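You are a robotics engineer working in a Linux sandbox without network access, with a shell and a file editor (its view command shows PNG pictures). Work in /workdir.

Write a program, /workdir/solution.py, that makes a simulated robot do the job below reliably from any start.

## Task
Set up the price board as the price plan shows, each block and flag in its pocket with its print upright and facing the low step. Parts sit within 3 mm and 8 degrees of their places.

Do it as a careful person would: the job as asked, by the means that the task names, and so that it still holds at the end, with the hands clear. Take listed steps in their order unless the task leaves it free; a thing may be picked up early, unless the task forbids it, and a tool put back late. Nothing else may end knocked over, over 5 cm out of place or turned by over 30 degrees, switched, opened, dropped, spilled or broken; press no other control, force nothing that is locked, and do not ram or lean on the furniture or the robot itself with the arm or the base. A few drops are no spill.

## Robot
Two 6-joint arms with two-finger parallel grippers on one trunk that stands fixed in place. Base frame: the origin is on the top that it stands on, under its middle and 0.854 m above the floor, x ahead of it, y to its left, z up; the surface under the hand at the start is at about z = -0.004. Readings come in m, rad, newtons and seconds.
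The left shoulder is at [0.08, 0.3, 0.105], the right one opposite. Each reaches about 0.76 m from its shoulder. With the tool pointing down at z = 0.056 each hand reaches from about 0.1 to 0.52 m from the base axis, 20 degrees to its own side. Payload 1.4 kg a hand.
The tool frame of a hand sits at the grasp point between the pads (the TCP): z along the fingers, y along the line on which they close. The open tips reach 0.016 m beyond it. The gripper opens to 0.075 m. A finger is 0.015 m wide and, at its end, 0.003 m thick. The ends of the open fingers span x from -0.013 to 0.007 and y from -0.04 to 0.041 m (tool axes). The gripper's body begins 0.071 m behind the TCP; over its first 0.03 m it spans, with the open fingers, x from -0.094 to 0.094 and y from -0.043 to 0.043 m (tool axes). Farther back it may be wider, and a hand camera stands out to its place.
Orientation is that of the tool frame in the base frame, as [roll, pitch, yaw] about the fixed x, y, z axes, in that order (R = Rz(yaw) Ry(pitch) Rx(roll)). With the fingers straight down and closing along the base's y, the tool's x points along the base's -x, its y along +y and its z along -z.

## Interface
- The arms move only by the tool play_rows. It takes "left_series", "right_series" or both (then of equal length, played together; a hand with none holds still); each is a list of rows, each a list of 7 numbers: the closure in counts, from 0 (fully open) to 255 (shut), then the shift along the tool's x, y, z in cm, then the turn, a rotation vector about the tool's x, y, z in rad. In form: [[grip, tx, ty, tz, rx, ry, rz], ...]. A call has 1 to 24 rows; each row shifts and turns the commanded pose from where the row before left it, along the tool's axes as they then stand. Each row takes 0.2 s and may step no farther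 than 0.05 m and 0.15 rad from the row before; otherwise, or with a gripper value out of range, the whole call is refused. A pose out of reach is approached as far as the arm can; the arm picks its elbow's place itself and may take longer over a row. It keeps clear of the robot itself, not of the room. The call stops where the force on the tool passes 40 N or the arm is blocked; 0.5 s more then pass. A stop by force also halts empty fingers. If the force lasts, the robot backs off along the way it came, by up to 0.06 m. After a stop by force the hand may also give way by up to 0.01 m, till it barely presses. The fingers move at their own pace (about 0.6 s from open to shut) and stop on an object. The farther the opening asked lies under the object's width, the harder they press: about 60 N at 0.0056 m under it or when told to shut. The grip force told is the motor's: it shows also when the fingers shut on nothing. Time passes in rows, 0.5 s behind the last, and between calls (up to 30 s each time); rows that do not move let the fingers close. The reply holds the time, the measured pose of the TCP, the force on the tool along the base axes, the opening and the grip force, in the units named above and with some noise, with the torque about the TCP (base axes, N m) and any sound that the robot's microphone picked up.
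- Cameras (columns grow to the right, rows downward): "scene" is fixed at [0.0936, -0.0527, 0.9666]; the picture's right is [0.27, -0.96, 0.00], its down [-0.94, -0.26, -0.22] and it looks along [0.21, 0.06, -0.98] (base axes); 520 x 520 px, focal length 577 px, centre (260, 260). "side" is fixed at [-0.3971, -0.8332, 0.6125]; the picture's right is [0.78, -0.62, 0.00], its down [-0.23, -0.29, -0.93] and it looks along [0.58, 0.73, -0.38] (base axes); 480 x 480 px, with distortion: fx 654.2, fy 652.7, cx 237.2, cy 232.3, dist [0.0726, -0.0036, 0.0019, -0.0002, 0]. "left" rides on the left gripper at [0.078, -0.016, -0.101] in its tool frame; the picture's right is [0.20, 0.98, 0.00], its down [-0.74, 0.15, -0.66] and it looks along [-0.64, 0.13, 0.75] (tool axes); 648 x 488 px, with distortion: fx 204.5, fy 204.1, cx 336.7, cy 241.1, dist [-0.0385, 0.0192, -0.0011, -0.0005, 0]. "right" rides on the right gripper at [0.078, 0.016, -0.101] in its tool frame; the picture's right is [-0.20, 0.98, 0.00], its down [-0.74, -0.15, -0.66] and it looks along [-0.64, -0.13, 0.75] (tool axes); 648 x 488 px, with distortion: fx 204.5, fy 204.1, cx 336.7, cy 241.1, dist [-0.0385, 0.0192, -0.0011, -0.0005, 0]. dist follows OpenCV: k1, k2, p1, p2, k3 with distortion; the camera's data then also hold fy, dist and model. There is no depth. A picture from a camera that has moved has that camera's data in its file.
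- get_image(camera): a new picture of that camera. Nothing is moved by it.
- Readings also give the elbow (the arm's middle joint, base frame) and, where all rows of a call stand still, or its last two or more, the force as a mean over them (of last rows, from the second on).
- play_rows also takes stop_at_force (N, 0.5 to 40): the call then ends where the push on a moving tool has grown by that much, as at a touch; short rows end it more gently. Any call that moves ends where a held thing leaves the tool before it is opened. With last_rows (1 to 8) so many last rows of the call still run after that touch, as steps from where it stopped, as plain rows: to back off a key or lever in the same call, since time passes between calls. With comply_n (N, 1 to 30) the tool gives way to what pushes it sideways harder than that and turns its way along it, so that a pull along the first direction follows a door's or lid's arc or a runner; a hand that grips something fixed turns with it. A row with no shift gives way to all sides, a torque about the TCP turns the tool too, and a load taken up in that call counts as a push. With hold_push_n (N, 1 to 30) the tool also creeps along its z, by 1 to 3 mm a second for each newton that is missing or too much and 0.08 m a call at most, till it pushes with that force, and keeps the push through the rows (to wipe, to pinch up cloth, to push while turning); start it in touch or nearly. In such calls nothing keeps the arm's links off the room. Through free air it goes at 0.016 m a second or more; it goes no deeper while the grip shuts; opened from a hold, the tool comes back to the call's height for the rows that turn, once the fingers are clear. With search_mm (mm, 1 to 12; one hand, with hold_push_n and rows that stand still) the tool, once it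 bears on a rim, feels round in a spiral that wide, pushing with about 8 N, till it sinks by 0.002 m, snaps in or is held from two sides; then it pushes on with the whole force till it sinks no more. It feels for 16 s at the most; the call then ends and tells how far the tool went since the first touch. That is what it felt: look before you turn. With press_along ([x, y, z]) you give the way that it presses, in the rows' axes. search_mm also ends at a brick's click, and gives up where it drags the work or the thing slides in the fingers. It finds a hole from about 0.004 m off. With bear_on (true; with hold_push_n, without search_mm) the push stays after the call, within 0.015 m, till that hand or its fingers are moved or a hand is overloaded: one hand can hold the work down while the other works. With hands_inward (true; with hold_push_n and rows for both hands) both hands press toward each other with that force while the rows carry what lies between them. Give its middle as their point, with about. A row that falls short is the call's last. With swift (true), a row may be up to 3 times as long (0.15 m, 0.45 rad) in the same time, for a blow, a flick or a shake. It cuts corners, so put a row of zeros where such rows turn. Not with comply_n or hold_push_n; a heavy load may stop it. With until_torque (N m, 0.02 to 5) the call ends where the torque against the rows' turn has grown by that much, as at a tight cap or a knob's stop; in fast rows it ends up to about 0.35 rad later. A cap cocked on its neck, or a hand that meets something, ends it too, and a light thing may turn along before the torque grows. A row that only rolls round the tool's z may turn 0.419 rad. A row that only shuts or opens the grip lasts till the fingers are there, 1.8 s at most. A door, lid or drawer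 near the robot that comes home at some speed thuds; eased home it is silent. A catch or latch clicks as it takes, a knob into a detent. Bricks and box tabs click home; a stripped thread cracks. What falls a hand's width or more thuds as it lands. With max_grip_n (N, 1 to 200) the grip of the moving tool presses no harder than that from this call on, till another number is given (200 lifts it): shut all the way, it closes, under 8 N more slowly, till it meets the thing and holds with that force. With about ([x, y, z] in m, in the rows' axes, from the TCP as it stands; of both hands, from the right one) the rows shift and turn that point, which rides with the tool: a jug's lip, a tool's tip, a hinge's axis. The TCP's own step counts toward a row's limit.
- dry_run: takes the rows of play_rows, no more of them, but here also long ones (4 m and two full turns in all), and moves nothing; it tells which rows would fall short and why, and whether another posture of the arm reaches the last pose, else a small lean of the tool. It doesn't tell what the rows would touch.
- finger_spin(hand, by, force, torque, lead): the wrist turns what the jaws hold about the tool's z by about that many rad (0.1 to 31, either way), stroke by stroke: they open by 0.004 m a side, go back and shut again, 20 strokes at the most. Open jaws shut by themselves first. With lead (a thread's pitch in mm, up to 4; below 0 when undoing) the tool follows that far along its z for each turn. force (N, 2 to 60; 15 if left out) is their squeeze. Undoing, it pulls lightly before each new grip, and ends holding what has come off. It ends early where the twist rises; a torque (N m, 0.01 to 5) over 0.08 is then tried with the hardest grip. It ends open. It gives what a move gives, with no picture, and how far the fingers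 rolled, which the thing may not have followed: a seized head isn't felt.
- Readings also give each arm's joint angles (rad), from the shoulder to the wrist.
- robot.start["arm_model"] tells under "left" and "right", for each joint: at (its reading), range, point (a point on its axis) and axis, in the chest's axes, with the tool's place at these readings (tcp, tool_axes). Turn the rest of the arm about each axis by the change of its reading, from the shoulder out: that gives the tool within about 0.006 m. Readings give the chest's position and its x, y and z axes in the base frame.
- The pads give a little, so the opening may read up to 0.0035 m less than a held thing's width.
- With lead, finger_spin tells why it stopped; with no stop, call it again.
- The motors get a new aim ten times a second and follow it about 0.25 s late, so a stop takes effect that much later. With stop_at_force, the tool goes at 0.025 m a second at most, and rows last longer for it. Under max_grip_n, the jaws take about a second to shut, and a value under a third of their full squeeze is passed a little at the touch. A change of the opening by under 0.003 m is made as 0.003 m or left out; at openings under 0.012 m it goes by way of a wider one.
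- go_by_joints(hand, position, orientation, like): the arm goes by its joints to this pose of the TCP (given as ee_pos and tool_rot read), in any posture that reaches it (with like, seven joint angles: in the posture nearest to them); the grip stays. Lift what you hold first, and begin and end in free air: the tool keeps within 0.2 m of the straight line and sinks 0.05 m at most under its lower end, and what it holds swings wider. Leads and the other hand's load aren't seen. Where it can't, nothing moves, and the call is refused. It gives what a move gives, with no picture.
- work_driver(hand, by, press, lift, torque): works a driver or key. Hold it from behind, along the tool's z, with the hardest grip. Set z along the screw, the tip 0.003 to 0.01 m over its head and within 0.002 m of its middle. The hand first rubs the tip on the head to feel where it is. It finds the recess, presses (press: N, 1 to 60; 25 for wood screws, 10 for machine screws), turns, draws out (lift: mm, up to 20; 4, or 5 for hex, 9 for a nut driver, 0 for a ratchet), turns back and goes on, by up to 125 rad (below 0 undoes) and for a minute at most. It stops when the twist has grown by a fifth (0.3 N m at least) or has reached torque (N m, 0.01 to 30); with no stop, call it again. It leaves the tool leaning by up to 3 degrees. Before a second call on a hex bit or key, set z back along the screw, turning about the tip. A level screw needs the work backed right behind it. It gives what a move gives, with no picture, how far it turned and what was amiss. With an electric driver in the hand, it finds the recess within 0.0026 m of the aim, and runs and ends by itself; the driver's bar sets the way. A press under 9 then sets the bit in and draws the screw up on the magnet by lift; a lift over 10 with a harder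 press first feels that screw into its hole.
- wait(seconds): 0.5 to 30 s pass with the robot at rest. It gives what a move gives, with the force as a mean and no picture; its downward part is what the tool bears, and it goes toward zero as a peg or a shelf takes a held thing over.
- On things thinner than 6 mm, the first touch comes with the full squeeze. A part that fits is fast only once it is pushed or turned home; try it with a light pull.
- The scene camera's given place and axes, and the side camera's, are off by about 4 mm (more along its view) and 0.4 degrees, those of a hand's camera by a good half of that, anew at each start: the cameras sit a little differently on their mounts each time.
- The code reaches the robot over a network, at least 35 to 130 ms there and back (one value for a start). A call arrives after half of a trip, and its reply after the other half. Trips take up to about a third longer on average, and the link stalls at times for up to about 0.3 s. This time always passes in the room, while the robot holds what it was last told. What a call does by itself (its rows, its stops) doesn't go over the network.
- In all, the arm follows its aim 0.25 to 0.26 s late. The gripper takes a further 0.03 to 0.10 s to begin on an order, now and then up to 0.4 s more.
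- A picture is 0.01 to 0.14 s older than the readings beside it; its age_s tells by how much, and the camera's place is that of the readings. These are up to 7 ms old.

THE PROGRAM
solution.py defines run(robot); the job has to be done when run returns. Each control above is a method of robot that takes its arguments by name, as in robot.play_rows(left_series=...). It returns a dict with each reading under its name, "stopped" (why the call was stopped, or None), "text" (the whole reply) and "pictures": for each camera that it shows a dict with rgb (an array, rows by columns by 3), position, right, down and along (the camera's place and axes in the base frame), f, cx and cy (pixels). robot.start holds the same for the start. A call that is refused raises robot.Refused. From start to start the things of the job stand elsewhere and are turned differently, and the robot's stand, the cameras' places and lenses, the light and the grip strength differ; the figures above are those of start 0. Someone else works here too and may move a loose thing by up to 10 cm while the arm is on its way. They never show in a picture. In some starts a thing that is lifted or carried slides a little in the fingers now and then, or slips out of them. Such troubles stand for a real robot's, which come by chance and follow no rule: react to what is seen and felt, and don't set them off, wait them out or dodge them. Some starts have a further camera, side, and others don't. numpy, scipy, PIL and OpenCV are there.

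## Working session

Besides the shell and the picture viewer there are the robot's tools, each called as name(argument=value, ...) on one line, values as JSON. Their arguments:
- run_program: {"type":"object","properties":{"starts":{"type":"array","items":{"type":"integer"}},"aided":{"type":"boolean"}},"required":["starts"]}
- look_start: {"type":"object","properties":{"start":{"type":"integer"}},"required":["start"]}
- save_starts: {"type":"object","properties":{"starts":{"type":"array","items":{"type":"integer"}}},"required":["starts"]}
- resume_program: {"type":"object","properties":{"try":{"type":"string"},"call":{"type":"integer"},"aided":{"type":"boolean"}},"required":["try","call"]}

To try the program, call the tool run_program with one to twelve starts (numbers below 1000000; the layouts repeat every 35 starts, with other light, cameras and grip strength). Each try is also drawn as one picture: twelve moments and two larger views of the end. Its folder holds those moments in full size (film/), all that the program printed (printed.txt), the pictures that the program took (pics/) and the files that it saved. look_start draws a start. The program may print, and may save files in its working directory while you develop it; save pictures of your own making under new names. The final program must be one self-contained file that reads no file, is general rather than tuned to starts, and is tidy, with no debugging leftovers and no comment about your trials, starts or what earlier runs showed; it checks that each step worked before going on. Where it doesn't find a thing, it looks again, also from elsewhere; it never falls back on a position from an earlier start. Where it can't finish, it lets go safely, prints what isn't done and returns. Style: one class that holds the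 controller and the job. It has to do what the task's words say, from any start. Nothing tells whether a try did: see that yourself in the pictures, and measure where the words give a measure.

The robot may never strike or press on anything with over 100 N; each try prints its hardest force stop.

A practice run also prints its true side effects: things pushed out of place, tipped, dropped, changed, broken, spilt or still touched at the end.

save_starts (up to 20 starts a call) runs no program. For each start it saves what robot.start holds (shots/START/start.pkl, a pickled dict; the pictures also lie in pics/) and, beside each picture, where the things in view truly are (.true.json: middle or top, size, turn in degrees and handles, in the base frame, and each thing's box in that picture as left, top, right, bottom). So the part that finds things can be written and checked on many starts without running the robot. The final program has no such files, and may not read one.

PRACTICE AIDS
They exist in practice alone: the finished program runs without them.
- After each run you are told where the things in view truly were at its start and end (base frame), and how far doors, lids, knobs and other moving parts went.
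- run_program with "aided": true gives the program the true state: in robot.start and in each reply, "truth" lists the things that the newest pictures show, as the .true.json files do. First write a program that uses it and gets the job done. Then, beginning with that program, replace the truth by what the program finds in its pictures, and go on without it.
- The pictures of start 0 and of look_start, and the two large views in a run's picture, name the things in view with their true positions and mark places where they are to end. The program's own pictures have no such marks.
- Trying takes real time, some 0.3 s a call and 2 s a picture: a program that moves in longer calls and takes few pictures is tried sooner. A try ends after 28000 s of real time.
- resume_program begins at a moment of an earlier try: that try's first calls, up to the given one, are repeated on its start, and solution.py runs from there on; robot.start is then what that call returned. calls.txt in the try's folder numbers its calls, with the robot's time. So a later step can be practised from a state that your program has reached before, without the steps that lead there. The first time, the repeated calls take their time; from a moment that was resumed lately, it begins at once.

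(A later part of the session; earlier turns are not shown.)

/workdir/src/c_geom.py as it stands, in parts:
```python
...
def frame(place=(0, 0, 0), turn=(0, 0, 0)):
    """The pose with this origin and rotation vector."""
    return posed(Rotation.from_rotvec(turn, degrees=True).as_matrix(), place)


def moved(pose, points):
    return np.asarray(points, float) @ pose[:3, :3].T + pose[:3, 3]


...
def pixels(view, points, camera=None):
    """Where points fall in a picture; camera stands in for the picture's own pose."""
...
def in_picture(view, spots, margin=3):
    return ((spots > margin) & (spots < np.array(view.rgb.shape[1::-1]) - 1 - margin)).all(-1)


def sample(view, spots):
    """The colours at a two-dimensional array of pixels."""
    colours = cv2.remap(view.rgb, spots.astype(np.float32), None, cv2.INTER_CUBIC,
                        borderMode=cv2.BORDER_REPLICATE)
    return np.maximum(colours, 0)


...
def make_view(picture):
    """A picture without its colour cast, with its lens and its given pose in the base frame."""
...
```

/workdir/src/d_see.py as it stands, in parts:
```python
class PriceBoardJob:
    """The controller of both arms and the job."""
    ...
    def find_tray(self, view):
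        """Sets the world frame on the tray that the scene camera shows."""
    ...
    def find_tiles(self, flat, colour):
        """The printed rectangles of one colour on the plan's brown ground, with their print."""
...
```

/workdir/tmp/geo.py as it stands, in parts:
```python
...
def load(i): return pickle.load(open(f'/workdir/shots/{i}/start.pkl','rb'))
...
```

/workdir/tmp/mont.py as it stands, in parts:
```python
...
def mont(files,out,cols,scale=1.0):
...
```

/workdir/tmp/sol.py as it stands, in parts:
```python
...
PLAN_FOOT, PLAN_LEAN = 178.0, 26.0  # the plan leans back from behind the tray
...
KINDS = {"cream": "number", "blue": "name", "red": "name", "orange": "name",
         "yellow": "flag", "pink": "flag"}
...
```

```bash
cd /workdir && cat src/c_geom.py
```

```text
def posed(axes, place=(0, 0, 0)):
    """The pose with these axes (columns) and this origin, or a stack of such poses."""
    pose = np.zeros(np.shape(axes)[:-2] + (4, 4))
    pose[..., :3, :3], pose[..., :3, 3], pose[..., 3, 3] = axes, place, 1
    return pose


def frame(place=(0, 0, 0), turn=(0, 0, 0)):
    """The pose with this origin and rotation vector."""
    return posed(Rotation.from_rotvec(turn, degrees=True).as_matrix(), place)


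def moved(pose, points):
    return np.asarray(points, float) @ pose[:3, :3].T + pose[:3, 3]


def nudged(pose, change):
    """The pose shifted along the outer axes and turned about its own origin."""
    turn = frame(turn=change[..., 3:])[..., :3, :3]
    return posed(turn @ pose[..., :3, :3], pose[..., :3, 3] + change[..., :3])


def change_between(start, end):
    """The change by which nudged leads from one pose to the other."""
    turn = Rotation.from_matrix(end[:3, :3] @ start[:3, :3].T).as_rotvec(degrees=True)
    return np.r_[end[:3, 3] - start[:3, 3], turn]


def apart(start, end):
    """The distance and the angle between two poses."""
    change = change_between(start, end)
    return norm(change[:3]), norm(change[3:])


def raised(pose, height):
    return frame((0, 0, height)) @ pose


def corners(pose, size):
    return moved(pose, np.array(list(itertools.product((-0.5, 0.5), repeat=3))) * size)


def solid(points):
    """The planes that bound the convex hull of the points."""
    return np.unique(ConvexHull(points).equations.round(5), axis=0)


def box_solid(pose, size):
    return np.c_[np.r_[np.eye(3), -np.eye(3)], -np.r_[size, size] / 2] @ inv(pose)


def distance_to_box(points, pose, size):
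    """Negative inside the box."""
    over = np.abs(moved(inv(pose), points)) - np.asarray(size) / 2
    return norm(np.maximum(over, 0), axis=-1) + np.minimum(over.max(-1), 0)


def hidden(points, eye, solids):
    """Which of the points lie behind one of the convex solids, seen from the eye."""
    covered = np.zeros(len(points), bool)
    for planes in solids:
        rate = (points - eye) @ planes[:, :3].T + 1e-9
        crossing = -(planes[:, :3] @ eye + planes[:, 3]) / rate
        enter = np.where(rate < 0, crossing, 0).max(1)
        leave = np.where(rate > 0, crossing, 1).min(1)
        covered |= np.maximum(enter, 0) < np.minimum(leave, 0.997) - 0.002
    return covered


def pixels(view, points, camera=None):
    """Where points fall in a picture; camera stands in for the picture's own pose."""
    local = moved(inv(view.pose if camera is None else camera), points)
    depth = np.maximum(local[..., 2], 0.2 * norm(local, axis=-1) + 1e-6)
    x, y = local[..., 0] / depth, local[..., 1] / depth
    k1, k2, p1, p2, k3 = view.dist
    r2 = x * x + y * y
    gain = 1 + r2 * (k1 + r2 * (k2 + r2 * k3))
    bent = np.stack([x * gain + 2 * p1 * x * y + p2 * (r2 + 2 * x * x),
                     y * gain + p1 * (r2 + 2 * y * y) + 2 * p2 * x * y], -1)
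    bent = np.where((r2 < 5)[..., None], bent, 2 * np.stack([x, y], -1))
    return bent * np.diag(view.lens)[:2] + view.lens[:2, 2]


def on_level(view, spots, height):
    """The points at this height that these pixels show."""
    flat = cv2.undistortPoints(np.reshape(spots, (-1, 1, 2)).astype(float), view.lens, view.dist)[:, 0]
    rays = np.c_[flat, np.ones(len(flat))] @ view.pose[:3, :3].T
    return view.pose[:3, 3] + rays * (height - view.pose[2, 3]) / np.minimum(rays[:, 2:], -1e-3)


def in_picture(view, spots, margin=3):
    return ((spots > margin) & (spots < np.array(view.rgb.shape[1::-1]) - 1 - margin)).all(-1)


def sample(view, spots):
    """The colours at a two-dimensional array of pixels."""
    colours = cv2.remap(view.rgb, spots.astype(np.float32), None, cv2.INTER_CUBIC,
                        borderMode=cv2.BORDER_REPLICATE)
    return np.maximum(colours, 0)


def likeness(rgb, colour):
    """How well each pixel fits a named colour, from 0 to 1."""
    hue, spread, least, most, dimmest = COLOURS[colour]
    h, s, v = cv2.split(cv2.cvtColor(np.ascontiguousarray(rgb, np.float32), cv2.COLOR_RGB2HSV))
    off = np.abs((h - hue + 180) % 360 - 180)
    margins = [(spread - off) / 6, (s - least) / 0.08, (most + 0.04 - s) / 0.08, 2 * (v / dimmest - 1)]
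    return np.clip(np.min(margins, 0) + 0.5, 0, 1)


def make_view(picture):
    """A picture without its colour cast, with its lens and its given pose in the base frame."""
    rgb = picture["rgb"].astype(np.float32)
    some = rgb[::4, ::4].reshape(-1, 3)
    some = some[(some.min(1) > 50) & (some.max(1) < 245)]
    shades = some / some.mean(1, keepdims=True)
    cast = np.ones(3, np.float32)
    for width in (0.25, 0.15, 0.1):
        grey = shades[np.ptp(shades / cast, axis=1) < width]
        if len(grey) > 100:
            cast = np.median(grey, 0)
    axes = Rotation.from_matrix(np.array([picture[k] for k in ("right", "down", "along")]).T)
    lens = np.array([[picture["f"], 0, picture["cx"]],
                     [0, picture.get("fy", picture["f"]), picture["cy"]], [0, 0, 1.0]])
    given = posed(axes.as_matrix(), 1000 * np.asarray(picture["position"]))
    return Record(rgb=rgb / cast, lens=lens, dist=np.array(picture.get("dist", np.zeros(5)), float),
                  given=given, pose=given, solids=[])


def edge(start, end, inner, colour, beyond, pitch):
    """Points along a straight edge with the colour on the side of the point inner.

    beyond tells what is on its other side: a colour, "other", "darker" or "same".
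    """
    start, end = np.asarray(start, float), np.asarray(end, float)
    length = norm(end - start)
    along = (end - start) / length
    points = start + np.linspace(2, length - 2, max(int(length / pitch), 2))[:, None] * along
    return [(point, along, inner, colour, beyond) for point in points]


def box_edges(pose, size, eye, colour, beyond="other", pitch=2.0, creases=False):
    """The outline of a box as seen from the eye, and if asked the edges within it."""
    half = np.asarray(size) / 2
    local_eye = moved(inv(pose), eye)
    found = []
    for axis, side_a, side_b in itertools.product(range(3), (-1, 1), (-1, 1)):
        a, b = (axis + 1) % 3, (axis + 2) % 3
        faces = int(side_a * local_eye[a] > half[a]) + int(side_b * local_eye[b] > half[b])
        if faces == 1 or (faces == 2 and creases):
            ends = np.zeros((2, 3))
            ends[:, axis], ends[:, a], ends[:, b] = (-1, 1), side_a, side_b
            found += edge(*moved(pose, ends * half), pose[:3, 3], colour,
                          beyond if faces == 1 else "same", pitch)
    return found


def find_edges(view, camera, edges, solids, reach):
    """Seeks each edge point that is in sight up to reach pixels across its edge."""
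    points, along, inner, colours, beyond = (np.array(column) for column in zip(*edges))
    spots = pixels(view, points, camera)
    keep = in_picture(view, spots, 5) & ~hidden(points, camera[:3, 3], solids)
    if not keep.any():
        return None
    points, spots, colours, beyond = points[keep], spots[keep], colours[keep], beyond[keep]
    along = along[keep]
    normal = (pixels(view, points + along, camera) - spots)[:, ::-1] * (1, -1)
    normal /= norm(normal, axis=1, keepdims=True) + 1e-9
    inward = pixels(view, points + 0.01 * (inner[keep] - points), camera) - spots
    normal *= -np.sign((normal * inward).sum(1, keepdims=True))

    pad = 4
    steps = np.arange(-int(2 * reach) - pad, int(2 * reach) + pad + 1) / 2
    lines = spots[:, None] + steps[None, :, None] * normal[:, None]
    sideways = (normal[:, ::-1] * (1, -1))[:, None]
    profile = sum(sample(view, lines + k * sideways) for k in (-1, 0, 1)) / 3
    slope = norm(np.gradient(cv2.GaussianBlur(profile, (5, 1), 1.0), axis=1), axis=2)
    near, far = profile[:, :-2 * pad], profile[:, 2 * pad:]
    before, peak, after = (slope[:, pad + k:len(steps) - pad + k] for k in (-1, 0, 1))
    score = np.zeros(peak.shape)
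    for colour, other in set(zip(colours, beyond)):
        rows = (colours == colour) & (beyond == other)
        if other == "darker":
            fits = np.clip(4 * (0.85 - far[rows].max(2) / (near[rows].max(2) + 1)), 0, 1)
        elif other == "other":
            fits = 1 - 0.8 * likeness(far[rows], colour)
        else:
            fits = likeness(far[rows], colour if other == "same" else other)
        score[rows] = likeness(near[rows], colour) * fits
    score *= (peak >= before) & (peak > after) & in_picture(view, lines[:, pad:-pad])
    score *= np.clip(peak / (1.5 + 0.04 * near.max(2)) - 0.3, 0, 1)
    best = np.argmax(score * np.exp(-0.7 * (steps[pad:-pad] / reach) ** 2), 1)
    at = np.arange(len(best)), best
    bend = np.minimum(before[at] - 2 * peak[at] + after[at], -1e-6)
    offset = steps[pad + best] + 0.25 * np.clip((before[at] - after[at]) / bend, -1, 1)
    return Record(points=points, normal=normal, weight=np.sqrt(score[at]) * (score[at] > 0.1),
                  spots=spots + offset[:, None] * normal, outline=beyond != "same")


def fit_edges(view, camera_at, model, spread, reaches):
    """Finds the six numbers for which a model's edges lie on those of the picture.

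    camera_at(numbers) is the camera's pose in the model's frame, and model(camera, reach) gives
    the edges and the solids that may hide them. The numbers are expected within spread of zero.
    Also returns the share of the outline in sight that was found, and its count of points.
    """
    numbers, prior = np.zeros(6), np.diag(1 / np.square(spread))
    for reach in reaches:
        camera = camera_at(numbers)
        found = find_edges(view, camera, *model(camera, reach), reach)
        if found is None:
            return numbers, 0.0, 0

        def misses(guess):
            return ((pixels(view, found.points, camera_at(guess)) - found.spots) * found.normal).sum(1)

        start, first = numbers, misses(numbers)
        slopes = np.stack([(misses(numbers + 0.01 * unit) - first) / 0.01 for unit in np.eye(6)], 1)
        for scale in np.geomspace(reach / 2, max(reach / 8, 0.35), 6):
            miss = first + slopes @ (numbers - start)
            weight = found.weight / (1 + (miss / scale) ** 2) ** 1.5 / max(scale, 0.7) ** 2
            weighted = slopes.T * weight
            numbers = numbers - np.linalg.solve(weighted @ slopes + prior, weighted @ miss + prior @ numbers)
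    match = (found.weight > 0) / (1 + (misses(numbers) / 0.8) ** 4)
    return numbers, float(match[found.outline].sum() / max(found.outline.sum(), 1)), int(found.outline.sum())


def ink_of(rgb, seen=True):
    """How far each pixel's brightness lies from that of the ground, as a share of it."""
    grey = rgb.mean(-1)
    return grey / (np.median(grey[seen]) + 1) - 1


def correlation(a, b):
    a, b = a - a.mean(), b - b.mean()
    return float((a * b).sum() / (norm(a) * norm(b) + 1e-9))


def blobs(mask, least_area):
    """The outlines of the patches of a mask, the largest first."""
    outlines, tree = cv2.findContours(mask.astype(np.uint8), cv2.RETR_CCOMP, cv2.CHAIN_APPROX_SIMPLE)
    outer = [line for k, line in enumerate(outlines) if tree[0, k, 3] < 0]
    return sorted((line for line in outer if cv2.contourArea(line) >= least_area),
                  key=cv2.contourArea, reverse=True)


def rectangle_pose(points, height):
    """The level pose of the smallest rectangle round the points, x along its long side."""
    middle, (a, b), angle = cv2.minAreaRect(points[:, :2].astype(np.float32))
    return frame((*middle, height), (0, 0, angle if a > b else angle + 90))


def arm_angles(arm, tools):
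    """The joint angles (rad) for a stack of tool poses in the base frame, and the wrist's axis."""
    wrist = tools[:, :3, 3] + tools[:, :3, :3] @ arm.wrist - arm.foot
    heading = np.arctan2(wrist[:, 1], wrist[:, 0])
    out = np.c_[np.cos(heading), np.sin(heading), 0 * heading]
    across = np.cross((0, 0, 1), out)
    sideways = (tools[:, :3, 2] * across).sum(1)
    link = tools[:, :3, 2] - across * sideways[:, None]
    link /= norm(link, axis=1, keepdims=True) + 1e-9
    axis = np.cross(link, across)
    upper, fore, short = arm.links
    joint = wrist - short * link
    ahead, up = (joint * out).sum(1) - arm.shoulder[0], joint[:, 2] - arm.shoulder[1]
    bend = np.arccos(np.clip((ahead ** 2 + up ** 2 - upper ** 2 - fore ** 2) / (2 * upper * fore), -1, 1))
    rise = np.arctan2(up, ahead) + np.arctan2(fore * np.sin(bend), upper + fore * np.cos(bend))
    pitch = np.arctan2((link * out).sum(1), -link[:, 2])
    roll = np.arctan2(-(tools[:, :3, 1] * axis).sum(1), -(tools[:, :3, 0] * axis).sum(1))
    angles = np.c_[heading, -rise, bend, rise - bend - pitch, np.arcsin(np.clip(sideways, -1, 1)), roll]
    return angles * arm.signs + arm.zeros, axis


def make_arm(start, name):
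    """An arm's measures, from the robot's description of it."""
    model, joints = start["arm_model"][name], [0, 1, 3, 4, 5, 6]
    points = 1000 * (np.array(model["point"])[joints] + start["chest position"])
    axes = np.array(model["axis"])[joints]
    tool = posed(np.transpose(model["tool_axes"]), 1000 * np.add(model["tcp"], start["chest position"]))
    wrist = points[5] + axes[5] * ((points[4] - points[5]) @ axes[5])
    shoulder = points[1] - points[0]
    arm = Record(foot=points[0], shoulder=(norm(shoulder[:2]), shoulder[2]),
                 links=norm(np.diff([*points[1:4], wrist], axis=0), axis=1),
                 wrist=moved(inv(tool), wrist), limits=np.array(model["range"])[joints],
                 signs=np.sign([axes[0, 2], 1, 1, 1, axes[4, 0], axes[5, 2]]), zeros=0)
    arm.zeros = np.array(model["at"])[joints] - arm_angles(arm, tool[None])[0][0]
    arm.limits[2, 0] = arm.zeros[2] + 0.25  # the elbow stays bent
    return arm


def quarter_turns():
    """The 24 poses into which a box can be turned by right angles, the unturned one first."""
    turns = Rotation.create_group("O")
    return posed(turns.as_matrix().round()[np.argsort(turns.magnitude(), kind="stable")])


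def grasp_choices():
    """Tool poses in a part's frame, by depth, closing direction and angle about that direction."""
    spins = frame(turn=np.outer(np.arange(0, 360, 5), (0, 1, 0)))
    sides = frame(turn=[(0, 0, 0), (0, 0, 180), (0, 0, 90), (0, 0, -90), (90, 0, 0), (-90, 0, 0)])
    return np.array([[side @ spins @ frame(-PINCH - (0, 0, back)) for side in sides] for back in (0, 3)])


TURNS = quarter_turns()
GRASPS = grasp_choices()
```

```bash
cd /workdir && cat src/d_see.py src/e_move.py
```

```text
class PriceBoardJob:
    """The controller of both arms and the job."""

    def __init__(self, robot):
        self.robot = robot
        self.reading = robot.start
        self.base = np.eye(4)  # the robot's base frame in the world
        self.scene_camera = None
        self.board = None
        self.pockets = []
        self.labels = []  # the distinct tiles of the plan
        self.parts = []
        self.hands = [self.make_hand("left", 1), self.make_hand("right", -1)]

    def make_hand(self, name, side):
        hand = Record(name=name, side=side, arm=make_arm(self.reading, name), opening=FULL_OPENING,
                      part=None, hold=None, sightings=[], drift=None, mount_shifts=[], parked=False)
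        hand.aim = self.motor_pose(hand)
        view = make_view(self.reading["pictures"][name])
        hand.mount = hand.given_mount = inv(hand.aim) @ view.given
        self.fit_mount(hand, view)
        return hand

    # ---- What is where ----

    def step_boxes(self, board):
        return [(board @ frame((0, y, top / 2)), (BOARD[0], depth, top)) for y, depth, top in STEPS]

    def standing(self, but=None):
        """The parts that no hand holds."""
        held = [hand.part for hand in self.hands] + [but]
        return [part for part in self.parts if not any(part is other for other in held)]

    def solids(self, view, but=None):
        """All that may hide something in a picture."""
        boxes = self.step_boxes(self.board) + [(p.pose, p.size) for p in self.parts if p is not but]
        return view.solids + [box_solid(*box) for box in boxes]

    def hand_solids(self, hand, tool):
        """The fingers and the gripper's body, a little enlarged."""
        sections = FINGER_SECTIONS + (0, self.width(hand) / 2, 0)
        pieces = [sections[k:k + 2].reshape(-1, 1, 3) * (1, side, 1) + corners(np.eye(4), (3, grow, 3))
                  + (0, side * 0.8, 0) for side in (-1, 1) for k, grow in ((0, 1.0), (1, 4.0))]
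        return ([solid(piece.reshape(-1, 3)) @ inv(tool) for piece in pieces]
                + [box_solid(tool @ frame((-42, 0, -150)), (104, 130, 184))])

    def ground(self, place):
        """The height of the table, tray or step at a place."""
        x, y, _ = moved(inv(self.board), place)
        for middle, depth, top in STEPS:
            if abs(x) <= BOARD[0] / 2 and abs(y - middle) <= depth / 2:
                return top
        return 0.0 if (np.abs(place[:2]) < TRAY / 2).all() else TABLE

    def seat(self, pocket):
        """The pose of a part that sits in the pocket."""
        y, _, top = STEPS[pocket.step]
        return self.board @ frame((pocket.x, y, top - POCKET_DEPTH[pocket.kind] + SIZES[pocket.kind][2] / 2))

    def sits_in(self, part, pocket):
        change = change_between(self.seat(pocket), part.pose)
        return (part.label is pocket.label and norm(change[:2]) < 2.5 and abs(change[2]) < 2
                and norm(change[3:5]) < 4 and abs(change[5]) < 6)

    # ---- Placing pictures in the world ----

    def tray_edges(self, eye, fine):
        found = []
        for axis, side in itertools.product((0, 1), (-1, 1)):
            ends = np.full((2, 3), TRAY_RIM)
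            ends[:, axis], ends[:, 1 - axis] = side * TRAY[axis] / 2, np.array([-0.5, 0.5]) * TRAY[1 - axis]
            if side * eye[axis] < TRAY[axis] / 2 or not fine:
                found += edge(*ends, np.array([0, 0, TRAY_RIM]), "green", "other", 6)
        return found

    def board_edges(self, board, eye, fine):
        """The board's outline, and for a fine fit the pockets' rims that hide their walls."""
        eye = moved(inv(board), eye)
        found = [(point, along, *rest) for box in self.step_boxes(np.eye(4))
                 for point, along, *rest in box_edges(*box, eye, "wood", "green", 4)
                 if (np.abs(point[:2]) > BOARD / 2 - 0.1).any() and abs(along[2]) < 0.5]
        for kind, x, step in POCKETS if fine else ():
            half = np.diag(np.add(SIZES[kind], POCKET_PLAY) / 2)
            for axis, side in itertools.product((0, 1), (-1, 1)):
                middle = (x, STEPS[step][0], STEPS[step][2]) + side * half[axis]
                if side * (eye - middle)[axis] > 0:
                    found += edge(middle - half[1 - axis], middle + half[1 - axis],
                                  middle + side * half[axis], "wood", "darker", 3)
        return [(moved(board, point), board[:3, :3] @ along, moved(board, inner), *rest)
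                for point, along, inner, *rest in found]

    def landmarks(self, view, camera, reach):
        """The edges by which a picture is placed, and what may hide them."""
        eye, fine = camera[:3, 3], reach < 8
        edges = self.tray_edges(eye, fine) + self.board_edges(self.board, eye, fine)
        for part in self.standing():
            if reach < 16 and norm(part.pose[:3, 3] - eye) < 300 and self.ground(part.pose[:3, 3]) == 0:
                edges += box_edges(part.pose, part.size, eye, part.colour, "green", 5)
        return edges, self.solids(view)

    def picture(self, camera):
        return make_view(self.robot.get_image(camera=camera)["pictures"][camera])

    def find_tray(self, view):
        """Sets the world frame on the tray that the scene camera shows."""
        green = cv2.medianBlur((likeness(view.rgb, "green") > 0.5).astype(np.uint8), 5)
        for outline in blobs(green, 3000):
            tray = rectangle_pose(on_level(view, outline, TRAY_HEIGHT), TRAY_HEIGHT)
            if tray[0, 1] < 0:
                tray = tray @ frame(turn=(0, 0, 180))
            change, share, _ = fit_edges(
                view, lambda c: inv(nudged(tray, c)) @ view.given,
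                lambda camera, _: (self.tray_edges(camera[:3, 3], False), []),
                (20, 20, 3, 0.1, 0.1, 5), (12, 6, 3))
            if share > 0.3:
                self.base = inv(nudged(tray, change))
                self.scene_camera = view.pose = self.base @ view.given
                return True
        return False

    def fit_board(self, view, board, reaches):
        """The board's pose on the tray near a guess, and how well it fits."""
        def model(camera, reach):
            others = view.solids + [box_solid(part.pose, part.size) for part in self.parts]
            return (self.board_edges(np.eye(4), camera[:3, 3], reach < 8),
                    [box_solid(*box) for box in self.step_boxes(np.eye(4))] + [s @ board for s in others])

        change, share, _ = fit_edges(view, lambda c: inv(nudged(board, c)) @ view.pose, model,
                                     (10, 10, 0.01, 0.01, 0.01, 5), reaches)
        return nudged(board, change), share

    def find_board(self, view):
        fits = []
        wood = (likeness(view.rgb, "wood") > 0.5) & self.tray_mask(view, 0)
        for outline in blobs(cv2.medianBlur(wood.astype(np.uint8), 3), 1500):
            guess = rectangle_pose(on_level(view, outline, STEPS[1][2]), 0)
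            fits += [self.fit_board(view, guess @ frame(turn=(0, 0, turn)), (8, 4, 2, 2)) for turn in (0, 180)]
        board, share = max(fits, key=lambda fit: fit[1], default=(None, 0))
        if share > 0.4:
            self.board = board
        return share > 0.4

    def tray_mask(self, view, margin):
        """The pixels that show the tray, seen from not too flat an angle."""
        rows, columns = view.rgb.shape[:2]
        grid = np.stack(np.meshgrid(np.arange(0, columns, 4), np.arange(0, rows, 4)), -1) + 1.5
        points, eye = on_level(view, grid, 20), view.pose[:3, 3]
        inside = (np.abs(points[:, :2]) < TRAY / 2 + margin).all(1) & (norm(points - eye, axis=1) < 2.2 * (eye[2] - 20))
        return np.kron(inside.reshape(grid.shape[:2]), np.ones((4, 4), bool))[:rows, :columns]

    def fit_mount(self, hand, view):
        """Learns where a hand's camera truly sits from the outline of the open fingers."""
        edges = []
        for side in (-1, 1):
            line = (FINGER_OUTLINE + (0, self.width(hand) / 2, 0)) * (1, side, 1)
            core = np.array([3, side * (self.width(hand) / 2 + 3), -10])
            for start, end in zip(line, line[1:]):
                edges += edge(start, end, start + end - core, "any", "darker", 1.5)
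        change, share, _ = fit_edges(view, lambda c: nudged(hand.given_mount, c), lambda *_: (edges, []),
                                     (3, 3, 3, 0.01, 0.01, 0.01), (10, 5, 3, 2))
        if share > 0.7:
            hand.mount_shifts.append(change[:3])
            hand.mount = frame(np.median(hand.mount_shifts, 0)) @ hand.given_mount

    def locate(self, hand, view):
        """Places a hand's picture in the world and learns the hand's true pose from it."""
        guess = self.tool(hand)
        near = any(np.all(np.less(apart(seen, self.base @ self.motor_pose(hand)), (60, 12)))
                   for seen, _ in hand.sightings)
        searches = [((3, 3, 3, 1, 1, 1), (7, 3, 2))] * near + [((10, 10, 10, 4, 4, 4), (30, 15, 7, 4, 2))]
        own = self.hand_solids(hand, np.eye(4))

        def model(camera, reach):
            self.set_view(hand, view, camera, own)
            return self.landmarks(view, camera, reach)

        for spread, reaches in searches:
            change, share, count = fit_edges(view, lambda c: nudged(guess, c) @ hand.mount, model, spread, reaches)
            view.share, view.count = share, count
            if share > 0.5 and count > 60:
                tool = nudged(guess, change)
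                self.set_view(hand, view, tool @ hand.mount, own)
                self.learn_drift(hand, tool)
                return True
        self.set_view(hand, view, guess @ hand.mount, own)
        return False

    def set_view(self, hand, view, camera, own_solids):
        view.pose, view.tool = camera, camera @ inv(hand.mount)
        view.solids = [planes @ inv(view.tool) for planes in own_solids]
        if hand.part:
            hand.part.pose = view.tool @ hand.hold

    # ---- Reading the plan ----

    def read_plan(self, view):
        """Reads which tile belongs in which pocket; tells whether all of the plan was in sight."""
        up, across = np.mgrid[340:-30:-1.0, -300:300:1.0]
        sheet = frame((0, PLAN_FOOT, 0), (90 - PLAN_LEAN, 0, 0))
        spots = pixels(view, moved(sheet, np.stack([across, up, 0 * up], -1)))
        flat = sample(view, spots) * in_picture(view, spots, 0)[..., None].astype(np.float32)
        tiles = {kind: [] for kind in SIZES}
        for colour, kind in KINDS.items():
            found = self.find_tiles(flat, colour)
            tiles[kind] += found if kind == "number" else found[:1]
        if any(len(tiles[kind]) != sum(pocket[0] == kind for pocket in POCKETS) for kind in tiles):
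            return False
        numbers = sorted(tiles["number"], key=lambda tile: tile.x)
        columns = [tiles["name"], numbers[:3], numbers[3:6], numbers[6:]]
        ordered = [tile for column in columns for tile in sorted(column, key=lambda tile: tile.y)]
        ordered += sorted(tiles["flag"], key=lambda tile: tile.x)
        self.labels, self.pockets = [], []
        for tile, (kind, x, step) in zip(ordered, POCKETS):
            label = next((known for known in self.labels if known.colour == tile.colour
                          and self.match(known.ink, tile.ink, 2) > 0.93), tile)
            if label is tile:
                self.labels.append(tile)
            self.pockets.append(Record(kind=kind, x=x, step=step, label=label, tries=0))
        return True

    def find_tiles(self, flat, colour):
        """The printed rectangles of one colour on the plan's brown ground, with their print."""
        mask = likeness(flat, colour) > 0.5
        if colour == "cream":
            paper = flat.min(2)
            mask = paper > 0.55 * cv2.dilate(cv2.blur(paper, (3, 3)), np.ones((21, 21)))
        brown = likeness(flat, "wood") > 0.3
        tiles = []
        for outline in blobs(mask, 600):
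            box = cv2.minAreaRect(outline)
            (x, y), (a, b), _ = box
            ring = cv2.polylines(np.zeros(mask.shape, np.uint8),
                                 [cv2.boxPoints((box[0], (a + 8, b + 8), box[2])).astype(np.int32)], True, 1)
            if a * b > 6000 or cv2.contourArea(cv2.convexHull(outline)) < 0.87 * a * b or brown[ring > 0].mean() < 0.4:
                continue
            quad = np.array(sorted(cv2.boxPoints(box), key=lambda p: np.arctan2(p[1] - y, p[0] - x)))
            wide = 2 * SIZES[KINDS[colour]][0]
            high = 2 * round(wide / 2 * norm(quad[3] - quad[0]) / norm(quad[1] - quad[0]))
            square = np.float32([(0, 0), (wide, 0), (wide, high), (0, high)]) - 0.5
            tile = cv2.warpPerspective(flat, cv2.getPerspectiveTransform(quad, square), (wide, high))
            ink = cv2.copyMakeBorder(ink_of(tile[4:-4, 4:-4]), 4, 4, 4, 4, cv2.BORDER_REPLICATE)
            if ink.std() > 0.05:
                tiles.append(Record(colour=colour, x=x, y=y, ink=ink))
        return tiles

    @staticmethod
    def match(ink, other, blur):
        """The best correlation of two prints under small shifts."""
        ink, other = (cv2.GaussianBlur(image, (0, 0), blur) for image in (ink, other))
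        room = cv2.copyMakeBorder(ink, 8, 8, 4, 4, cv2.BORDER_REPLICATE)
        return float(cv2.matchTemplate(room, other[:len(room)], cv2.TM_CCOEFF_NORMED).max())

    # ---- Finding and recognising parts ----

    def fit_part(self, view, part, guess, spread, reaches, axes=np.eye(4)):
        """A part's pose near a guess, the share of its outline found, and the length in sight.

        The spread counts along the given axes.
        """
        others = [planes @ guess for planes in self.solids(view, but=part)]
        local = inv(axes) @ guess

        def model(camera, reach):
            creases = reach < 3 and norm(camera[:3, 3]) < 300
            return box_edges(np.eye(4), part.size, camera[:3, 3], part.colour, "other", 1.5, creases), others

        change, share, count = fit_edges(view, lambda c: inv(axes @ nudged(local, c)) @ view.pose,
                                         model, spread, reaches)
        return axes @ nudged(local, change), share, 1.5 * count

    def scale_at(self, view, place):
        """Pixels per mm."""
        return view.lens[0, 0] / norm(place - view.pose[:3, 3])

    def print_votes(self, view, part, pose, labels, solids):
        """How strongly a picture speaks for each label if the part has this pose."""
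        votes, eye = np.zeros(len(labels)), view.pose[:3, 3]
        for middle, up, width in PRINTS[part.kind]:
            face = pose @ posed(np.array([(1, 0, 0), up, np.cross((1, 0, 0), up)]).T, middle)
            facing = face[:3, 2] @ (eye - face[:3, 3]) / norm(eye - face[:3, 3])
            if facing < 0.2:
                continue
            wide = min(width, part.size[0] - 3) / 2
            high = part.size @ up / 2 - np.dot(middle, up) - 1.5
            y, x = np.mgrid[high:-high - 0.1:-1.0, -wide:wide + 0.1:1.0]
            points = moved(face, np.stack([x, y, 0 * x], -1))
            spots = pixels(view, points)
            seen = in_picture(view, spots) & ~hidden(points.reshape(-1, 3), eye, solids).reshape(x.shape)
            if seen.mean() < 0.5:
                continue
            ink = cv2.GaussianBlur(ink_of(sample(view, spots), seen), (0, 0), 0.6)[seen]
            scale = min(self.scale_at(view, face[:3, 3]), 1.3)
            for k, label in enumerate(labels):
                rows, columns = label.ink.shape
                best = 0
                for dx, dy in itertools.product((-0.7, 0, 0.7), repeat=2):
                    at = np.stack([x + dx, dy - y], -1) * columns / width + (columns / 2 - 0.5, rows / 2 - 0.5)
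                    wanted = cv2.remap(label.ink, at.astype(np.float32), None, cv2.INTER_LINEAR,
                                       borderMode=cv2.BORDER_REPLICATE)
                    best = max(best, correlation(ink, wanted[seen]))
                votes[k] += facing * seen.mean() * scale ** 2 * ((best * min(ink.std() / 0.12, 1)) ** 2 - 0.25)
        return votes

    def read_print(self, view, part):
        """Adds what a picture shows to the votes on a part's label and on how it is turned."""
        labels = [label for label in self.labels if label.colour == part.colour]
        turns = [turn for turn in TURNS if np.abs(np.abs(turn[:3, :3]) @ part.size - part.size).max() <= 4]
        box = part.pose @ inv(part.turn)
        probes = np.r_[corners(box, part.size), corners(box, part.size / 2)]
        solids = [s for s in self.solids(view, but=part) if hidden(probes, view.pose[:3, 3], [s]).any()]
        part.votes = part.votes + np.array([self.print_votes(view, part, box @ turn, labels, solids + view.solids)
                                            for turn in turns])
        squareness = np.array([np.trace((inv(self.board) @ box @ turn)[:3, :3]) for turn in turns])
        ranking = part.votes + 0.01 * squareness[:, None]
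        turn, label = np.unravel_index(ranking.argmax(), ranking.shape)
        part.turn, part.label, part.pose = turns[turn], labels[label], box @ turns[turn]
        part.certainty = np.diff(np.sort(ranking, None)[-2:])[0]

    def resting(self, pose, size):
        """The pose lowered or raised so that the box stands on what is under its middle."""
        return raised(pose, self.ground(pose[:3, 3]) - corners(pose, size)[:, 2].min())

    def outline_guesses(self, view, mask, outline, size):
        """Poses of a resting box whose outline suits a patch of colour, the best first."""
        middle = outline.reshape(-1, 2).mean(0)
        place = on_level(view, middle, 13)[0]
        for _ in range(2):
            place = on_level(view, middle, self.ground(place) + 13)[0]
        pad = int(norm(size) * self.scale_at(view, place)) + 6
        left, top, wide, high = cv2.boundingRect(outline)
        patch = np.pad(mask.astype(np.float32), pad)[top:top + high + 2 * pad, left:left + wide + 2 * pad]
        guesses = []
        for tip, yaw in itertools.product(((0, 0, 0), (90, 0, 0), (0, 90, 0)), range(0, 180, 15)):
            pose = self.resting(frame(place, (0, 0, yaw)) @ frame(turn=tip), size)
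            hull = cv2.convexHull((pixels(view, corners(pose, size)) - pixels(view, pose[:3, 3]) + pad).astype(np.float32))
            shape = cv2.fillConvexPoly(np.zeros((2 * pad + 1,) * 2, np.float32), hull.round().astype(np.int32), 1)
            ring = cv2.dilate(shape, np.ones((5, 5))) - shape
            _, score, _, at = cv2.minMaxLoc(cv2.matchTemplate(patch, shape / shape.sum() - 0.5 * ring / max(ring.sum(), 1), cv2.TM_CCORR))
            pose[:3, 3] = on_level(view, np.add(at, (left, top)), pose[2, 3])[0]
            guesses.append((score, self.resting(pose, size)))
        return [pose for score, pose in sorted(guesses, key=lambda guess: -guess[0]) if score > 0.4]

    def discover(self, view, colour):
        """Adds the parts of a colour that a picture shows and that are not known yet."""
        kind = KINDS[colour]
        size = np.array(SIZES[kind], float)
        mask = ((likeness(view.rgb, colour) > 0.5) & self.tray_mask(view, 20)).astype(np.uint8)
        scale = view.lens[0, 0] / view.pose[2, 3]
        mask = cv2.morphologyEx(cv2.medianBlur(mask, 3), cv2.MORPH_CLOSE, np.ones((2 * int(2 * scale) + 3,) * 2))

        def erase(known):
            hull = cv2.convexHull(pixels(view, corners(known.pose, known.size + 4)).astype(np.float32))
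            cv2.fillConvexPoly(mask, hull.round().astype(np.int32), 0)

        for known in self.parts:
            erase(known)
        waiting = blobs(mask, 200 * scale ** 2)
        while waiting:
            outline = waiting.pop(0)
            part = Record(kind=kind, colour=colour, size=size, turn=np.eye(4), votes=0, label=None, certainty=0)
            fits = [self.fit_part(view, part, guess, (3, 3, 0.1, 0.1, 0.1, 10), (5 * scale + 1, 3, 2))
                    for guess in self.outline_guesses(view, mask, outline, size)[:6]]
            part.pose, share, length = max(fits, key=lambda fit: fit[1], default=(None, 0, 0))
            if share > 0.55 and length > 60:
                self.read_print(view, part)
                part.pose, part.share, _ = self.fit_part(view, part, self.resting(part.pose, size), (3, 3, 0.1, 0.1, 0.1, 10), (3, 2))
                self.parts.append(part)
                erase(part)
                waiting = blobs(mask, 200 * scale ** 2)

    # ---- Moving the hands ----

    def motor_pose(self, hand):
        """The tool's pose in the base frame as the motors read it."""
        axes = Rotation.from_euler("xyz", self.reading[f"{hand.name}_tool_rot"]).as_matrix()
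        return posed(axes, 1000 * np.array(self.reading[f"{hand.name}_ee_pos"]))

    def width(self, hand):
        return 1000 * self.reading[f"{hand.name}_gripper_width"]
```

```bash
cd /workdir && cat tmp/lib.py tmp/geo.py tmp/mont.py tmp/t_scene.py; cat tmp/xbase.py
```

```text
import sys,glob,pickle,time
sys.path.insert(0,'/workdir/tmp')
open('/workdir/tmp/sol.py','w').write(''.join(open(f).read() for f in sorted(glob.glob('/workdir/src/[a-y]_*.py'))))
from sol import *
import sol, geo
from mont import mont
np.set_printoptions(precision=2,suppress=True,linewidth=200)
import numpy as np, cv2, pickle, json, glob
def load(i): return pickle.load(open(f'/workdir/shots/{i}/start.pkl','rb'))
def truth(i):
    out={}
    for f in glob.glob(f'/workdir/shots/{i}/pics/*.true.json'):
        for t in json.load(open(f))['things']:
            out[(t['name'],tuple(t['centre']))]=t
    return list(out.values())
def project(cam,P):
    P=np.asarray(P,float)-cam['position']
    z=P@np.asarray(cam['along']); x=P@np.asarray(cam['right'])/z; y=P@np.asarray(cam['down'])/z
    if 'dist' in cam and cam['dist'] is not None:
        k1,k2,p1,p2,k3=cam['dist']; r=x*x+y*y; s=1+k1*r+k2*r*r+k3*r**3
        x,y=x*s+2*p1*x*y+p2*(r+2*x*x), y*s+p1*(r+2*y*y)+2*p2*x*y
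    return np.stack([cam['f']*x+cam['cx'],cam.get('fy',cam['f'])*y+cam['cy']],-1)
def ortho(cam,z,x0,x1,y0,y1,res):
    xs=np.arange(x1,x0,-res); ys=np.arange(y1,y0,-res)
    X,Y=np.meshgrid(xs,ys,indexing='ij')
    uv=project(cam,np.stack([X,Y,np.full_like(X,z)],-1)).astype(np.float32)
    return cv2.remap(cam['rgb'],uv[...,0],uv[...,1],cv2.INTER_CUBIC)
def looks(run):
    L=pickle.load(open(f'/workdir/runs/{run}/log.pkl','rb'))
    return [e for e in L if e['kind']=='look']
import cv2,numpy as np,sys
def mont(files,out,cols,scale=1.0):
    ims=[cv2.imread(f) if isinstance(f,str) else f for f in files]
    ims=[cv2.resize(i,None,fx=scale,fy=scale,interpolation=cv2.INTER_CUBIC if scale>1 else cv2.INTER_AREA) for i in ims]
    h=max(i.shape[0] for i in ims);w=max(i.shape[1] for i in ims)
    rows=(len(ims)+cols-1)//cols
    M=np.zeros((rows*h,cols*w,3),np.uint8)
    for k,i in enumerate(ims):
        M[k//cols*h:k//cols*h+i.shape[0],k%cols*w:k%cols*w+i.shape[1]]=i
    cv2.imwrite(out,M)
from lib import *
for i in map(int,sys.argv[1:]) if len(sys.argv)>1 else range(40):
    t0=time.time(); st=geo.load(i); J=PriceBoardJob(Record(start=st)); v=make_view(st['pictures']['scene'])
    ok=J.find_tray(v),J.find_board(v),J.read_plan(v)
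    s=''
    if all(ok):
        for c in KINDS: J.discover(v,c)
        names={id(p.label):n for p,n in zip(J.pockets,'BRS521959888sn')}
        P=sorted(J.parts,key=lambda p:(round(p.pose[0,3]/40),p.pose[1,3]))
        s=''.join(names[id(p.label)] for p in P)+' maxrot %.1f minshare %.2f cert %.3f'%(max(apart(J.board,p.pose)[1] for p in P),min(p.share for p in P),min(p.certainty for p in P))
        s+=''.join(' '+names[id(p.label)]+'!' for p in P if apart(J.board,p.pose)[1]>10)
    print(i,''.join('ny'[int(o)] for o in ok),change_between(np.eye(4),J.board)[[0,1,5]],len(J.labels),s,'%.1fs'%(time.time()-t0))
import numpy as np, pickle, time
from scipy.spatial.transform import Rotation as Rot
def pose(r,h):
    return np.array(r[h+'_ee_pos']), Rot.from_euler('xyz',r[h+'_tool_rot']).as_matrix()
def down(yaw,tilt=0):
    return (Rot.from_euler('z',yaw,degrees=True)*Rot.from_euler('y',180-tilt,degrees=True)).as_matrix()
class Kin:
    def __init__(s,start,h):
        m=start['arm_model'][h]; P=np.array(m['point'])+start['chest position']; A=np.array(m['axis'])
        R=np.array(m['tool_axes']).T; tcp=np.array(m['tcp'])+start['chest position']
        W=P[6]+A[6]*((P[5]-P[6])@A[6])
        s.base=P[0]; s.r0=np.linalg.norm((P[1]-P[0])[:2]); s.z0=P[1][2]
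        s.L=[np.linalg.norm(P[3]-P[1]),np.linalg.norm(P[4]-P[3]),np.linalg.norm(W-P[4])]
        s.w=R.T@(W-tcp); s.off=np.zeros(6)
        idx=[0,1,3,4,5,6]
        s.range=np.array(m['range'])[idx]
        s.sign=np.array([A[0][2],1,1,1,A[5][0],A[6][2]]).round()
        s.off=np.array(m['at'])[idx]-s.ik(tcp,R)
    def ik(s,p,R):
        W=p+R@s.w; d=W-s.base; az=np.arctan2(d[1],d[0]); e=np.array([np.cos(az),np.sin(az),0]); n=np.array([-e[1],e[0],0])
        z=R[:,2]; l=z-n*(z@n); l/=np.linalg.norm(l); a5=np.cross(l,n)
        J=W-s.L[2]*l; r=(J-s.base)@e-s.r0; hz=J[2]-s.z0; D=np.hypot(r,hz)
        c=(D*D-s.L[0]**2-s.L[1]**2)/(2*s.L[0]*s.L[1])
        if abs(c)>1: return np.full(6,np.nan)
        b=np.arccos(c); e1=np.arctan2(hz,r)+np.arctan2(s.L[1]*np.sin(b),s.L[0]+s.L[1]*c); e2=e1-b; e3=np.arctan2(l[2],l@e)
        q=np.array([az,-e1,-b,e2-e3,np.arcsin(z@n),np.arctan2(-R[:,1]@a5,-R[:,0]@a5)])
        q[2]=b
        return q*s.sign+s.off
    def margin(s,p,R):
        q=s.ik(p,R)
        return -1 if np.isnan(q[0]) else min((q-s.range[:,0]).min(),(s.range[:,1]-q).min())
class X:
    def __init__(s,robot):
        s.robot=robot; s.r=robot.start; s.cmd={h:pose(s.r,h) for h in('left','right')}; s.g={'left':0,'right':0}; s.log=[dict(kind='start',r=robot.start)]
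        s.kin={h:Kin(robot.start,h) for h in s.g}
    def move(s,h,p=None,R=None,g=None,step=0.03,tag='',**kw):
        p0,R0=s.cmd[h]
        p=p0 if p is None else np.array(p,float); R=R0 if R is None else R
        if g is not None: s.g[h]=g
        rv=Rot.from_matrix(R0.T@R).as_rotvec()
        n=int(max(1,np.ceil(np.linalg.norm(p-p0)/step),np.ceil(np.linalg.norm(rv)/0.12)))
        rows=[];Rk=R0
        for k in range(n):
            rows.append([s.g[h],*(100*Rk.T@(p-p0)/n),*(rv/n)]); Rk=Rk@Rot.from_rotvec(rv/n).as_matrix()
            if s.kin[h].margin(p0+(p-p0)*(k+1)/n,Rk)<0.01: print('unreachable',h,p); return False
        s.r=s.robot.play_rows(**{h+'_series':[[float(a) for a in r] for r in rows]},**kw)
        s.cmd[h]=(p,R)
        pm,Rm=pose(s.r,h)
        print(tag,h,s.r['time_s'],'err',np.round(1000*(pm-p),1),np.round(np.degrees(Rot.from_matrix(Rm@R.T).as_rotvec()),1),'F',s.r[h+'_wrist_force'],'w',s.r[h+'_gripper_width'],s.r[h+'_grip_force'],s.r['stopped'],[(k,v) for k,v in s.r.items() if 'reach' in k or 'sound' in k])
        s.log.append(dict(kind='move',h=h,cmd=(p,R),tag=tag,r={k:v for k,v in s.r.items() if k!='pictures'}))
        return True
    def look(s,c,tag=''):
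        r=s.robot.get_image(camera=c)
        s.log.append(dict(kind='look',h=c,tag=tag,r=r,cmd=dict(s.cmd),last={k:v for k,v in s.r.items() if k!='pictures'}))
        return r
```

View /workdir/start0/pics/000_scene.png

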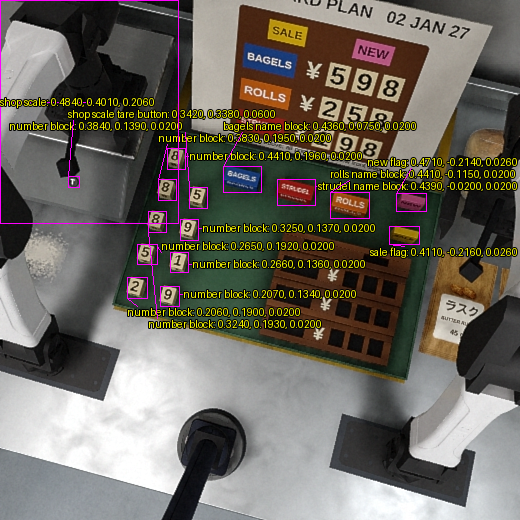

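View /workdir/start0/pics/000_side.png

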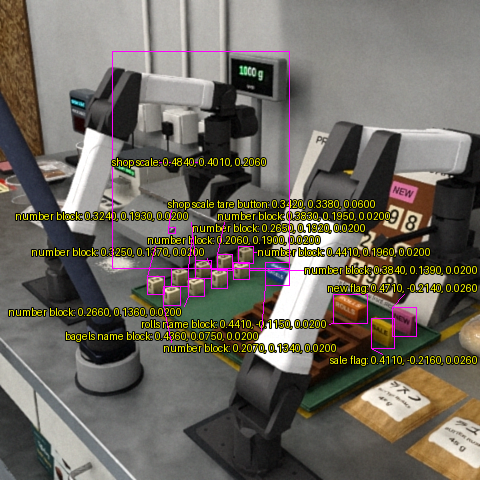

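```bash
cd /workdir/tmp && cat > t_plan.py <<'EOF'
from lib import *
ims=[]
for i in map(int,sys.argv[1:]):
    st=geo.load(i); J=PriceBoardJob(Record(start=st)); v=make_view(st['pictures']['scene'])
    J.find_tray(v)
    up, across = np.mgrid[340:-30:-1.0, -300:300:1.0]
    sheet = frame((0, PLAN_FOOT, 0), (90 - PLAN_LEAN, 0, 0))
    spots = pixels(v, moved(sheet, np.stack([across, up, 0 * up], -1)))
    flat = sample(v, spots) * in_picture(v, spots, 0)[..., None].astype(np.float32)
    ims.append(np.clip(flat,0,255).astype(np.uint8)[...,::-1])
    print(i,{c:len(J.find_tiles(flat,c)) for c in KINDS})
mont(ims,'m0.png',2,1.2)
EOF
rm -f m0.png; python3 t_plan.py 0 1 4 16 19 27
```

```text
0 {'cream': 11, 'blue': 1, 'red': 1, 'orange': 2, 'yellow': 1, 'pink': 1}
1 {'cream': 10, 'blue': 1, 'red': 1, 'orange': 2, 'yellow': 1, 'pink': 1}
4 {'cream': 5, 'blue': 0, 'red': 1, 'orange': 1, 'yellow': 0, 'pink': 0}
16 {'cream': 12, 'blue': 1, 'red': 1, 'orange': 2, 'yellow': 1, 'pink': 1}
19 {'cream': 11, 'blue': 1, 'red': 1, 'orange': 2, 'yellow': 1, 'pink': 1}
27 {'cream': 10, 'blue': 1, 'red': 1, 'orange': 4, 'yellow': 1, 'pink': 1}
```

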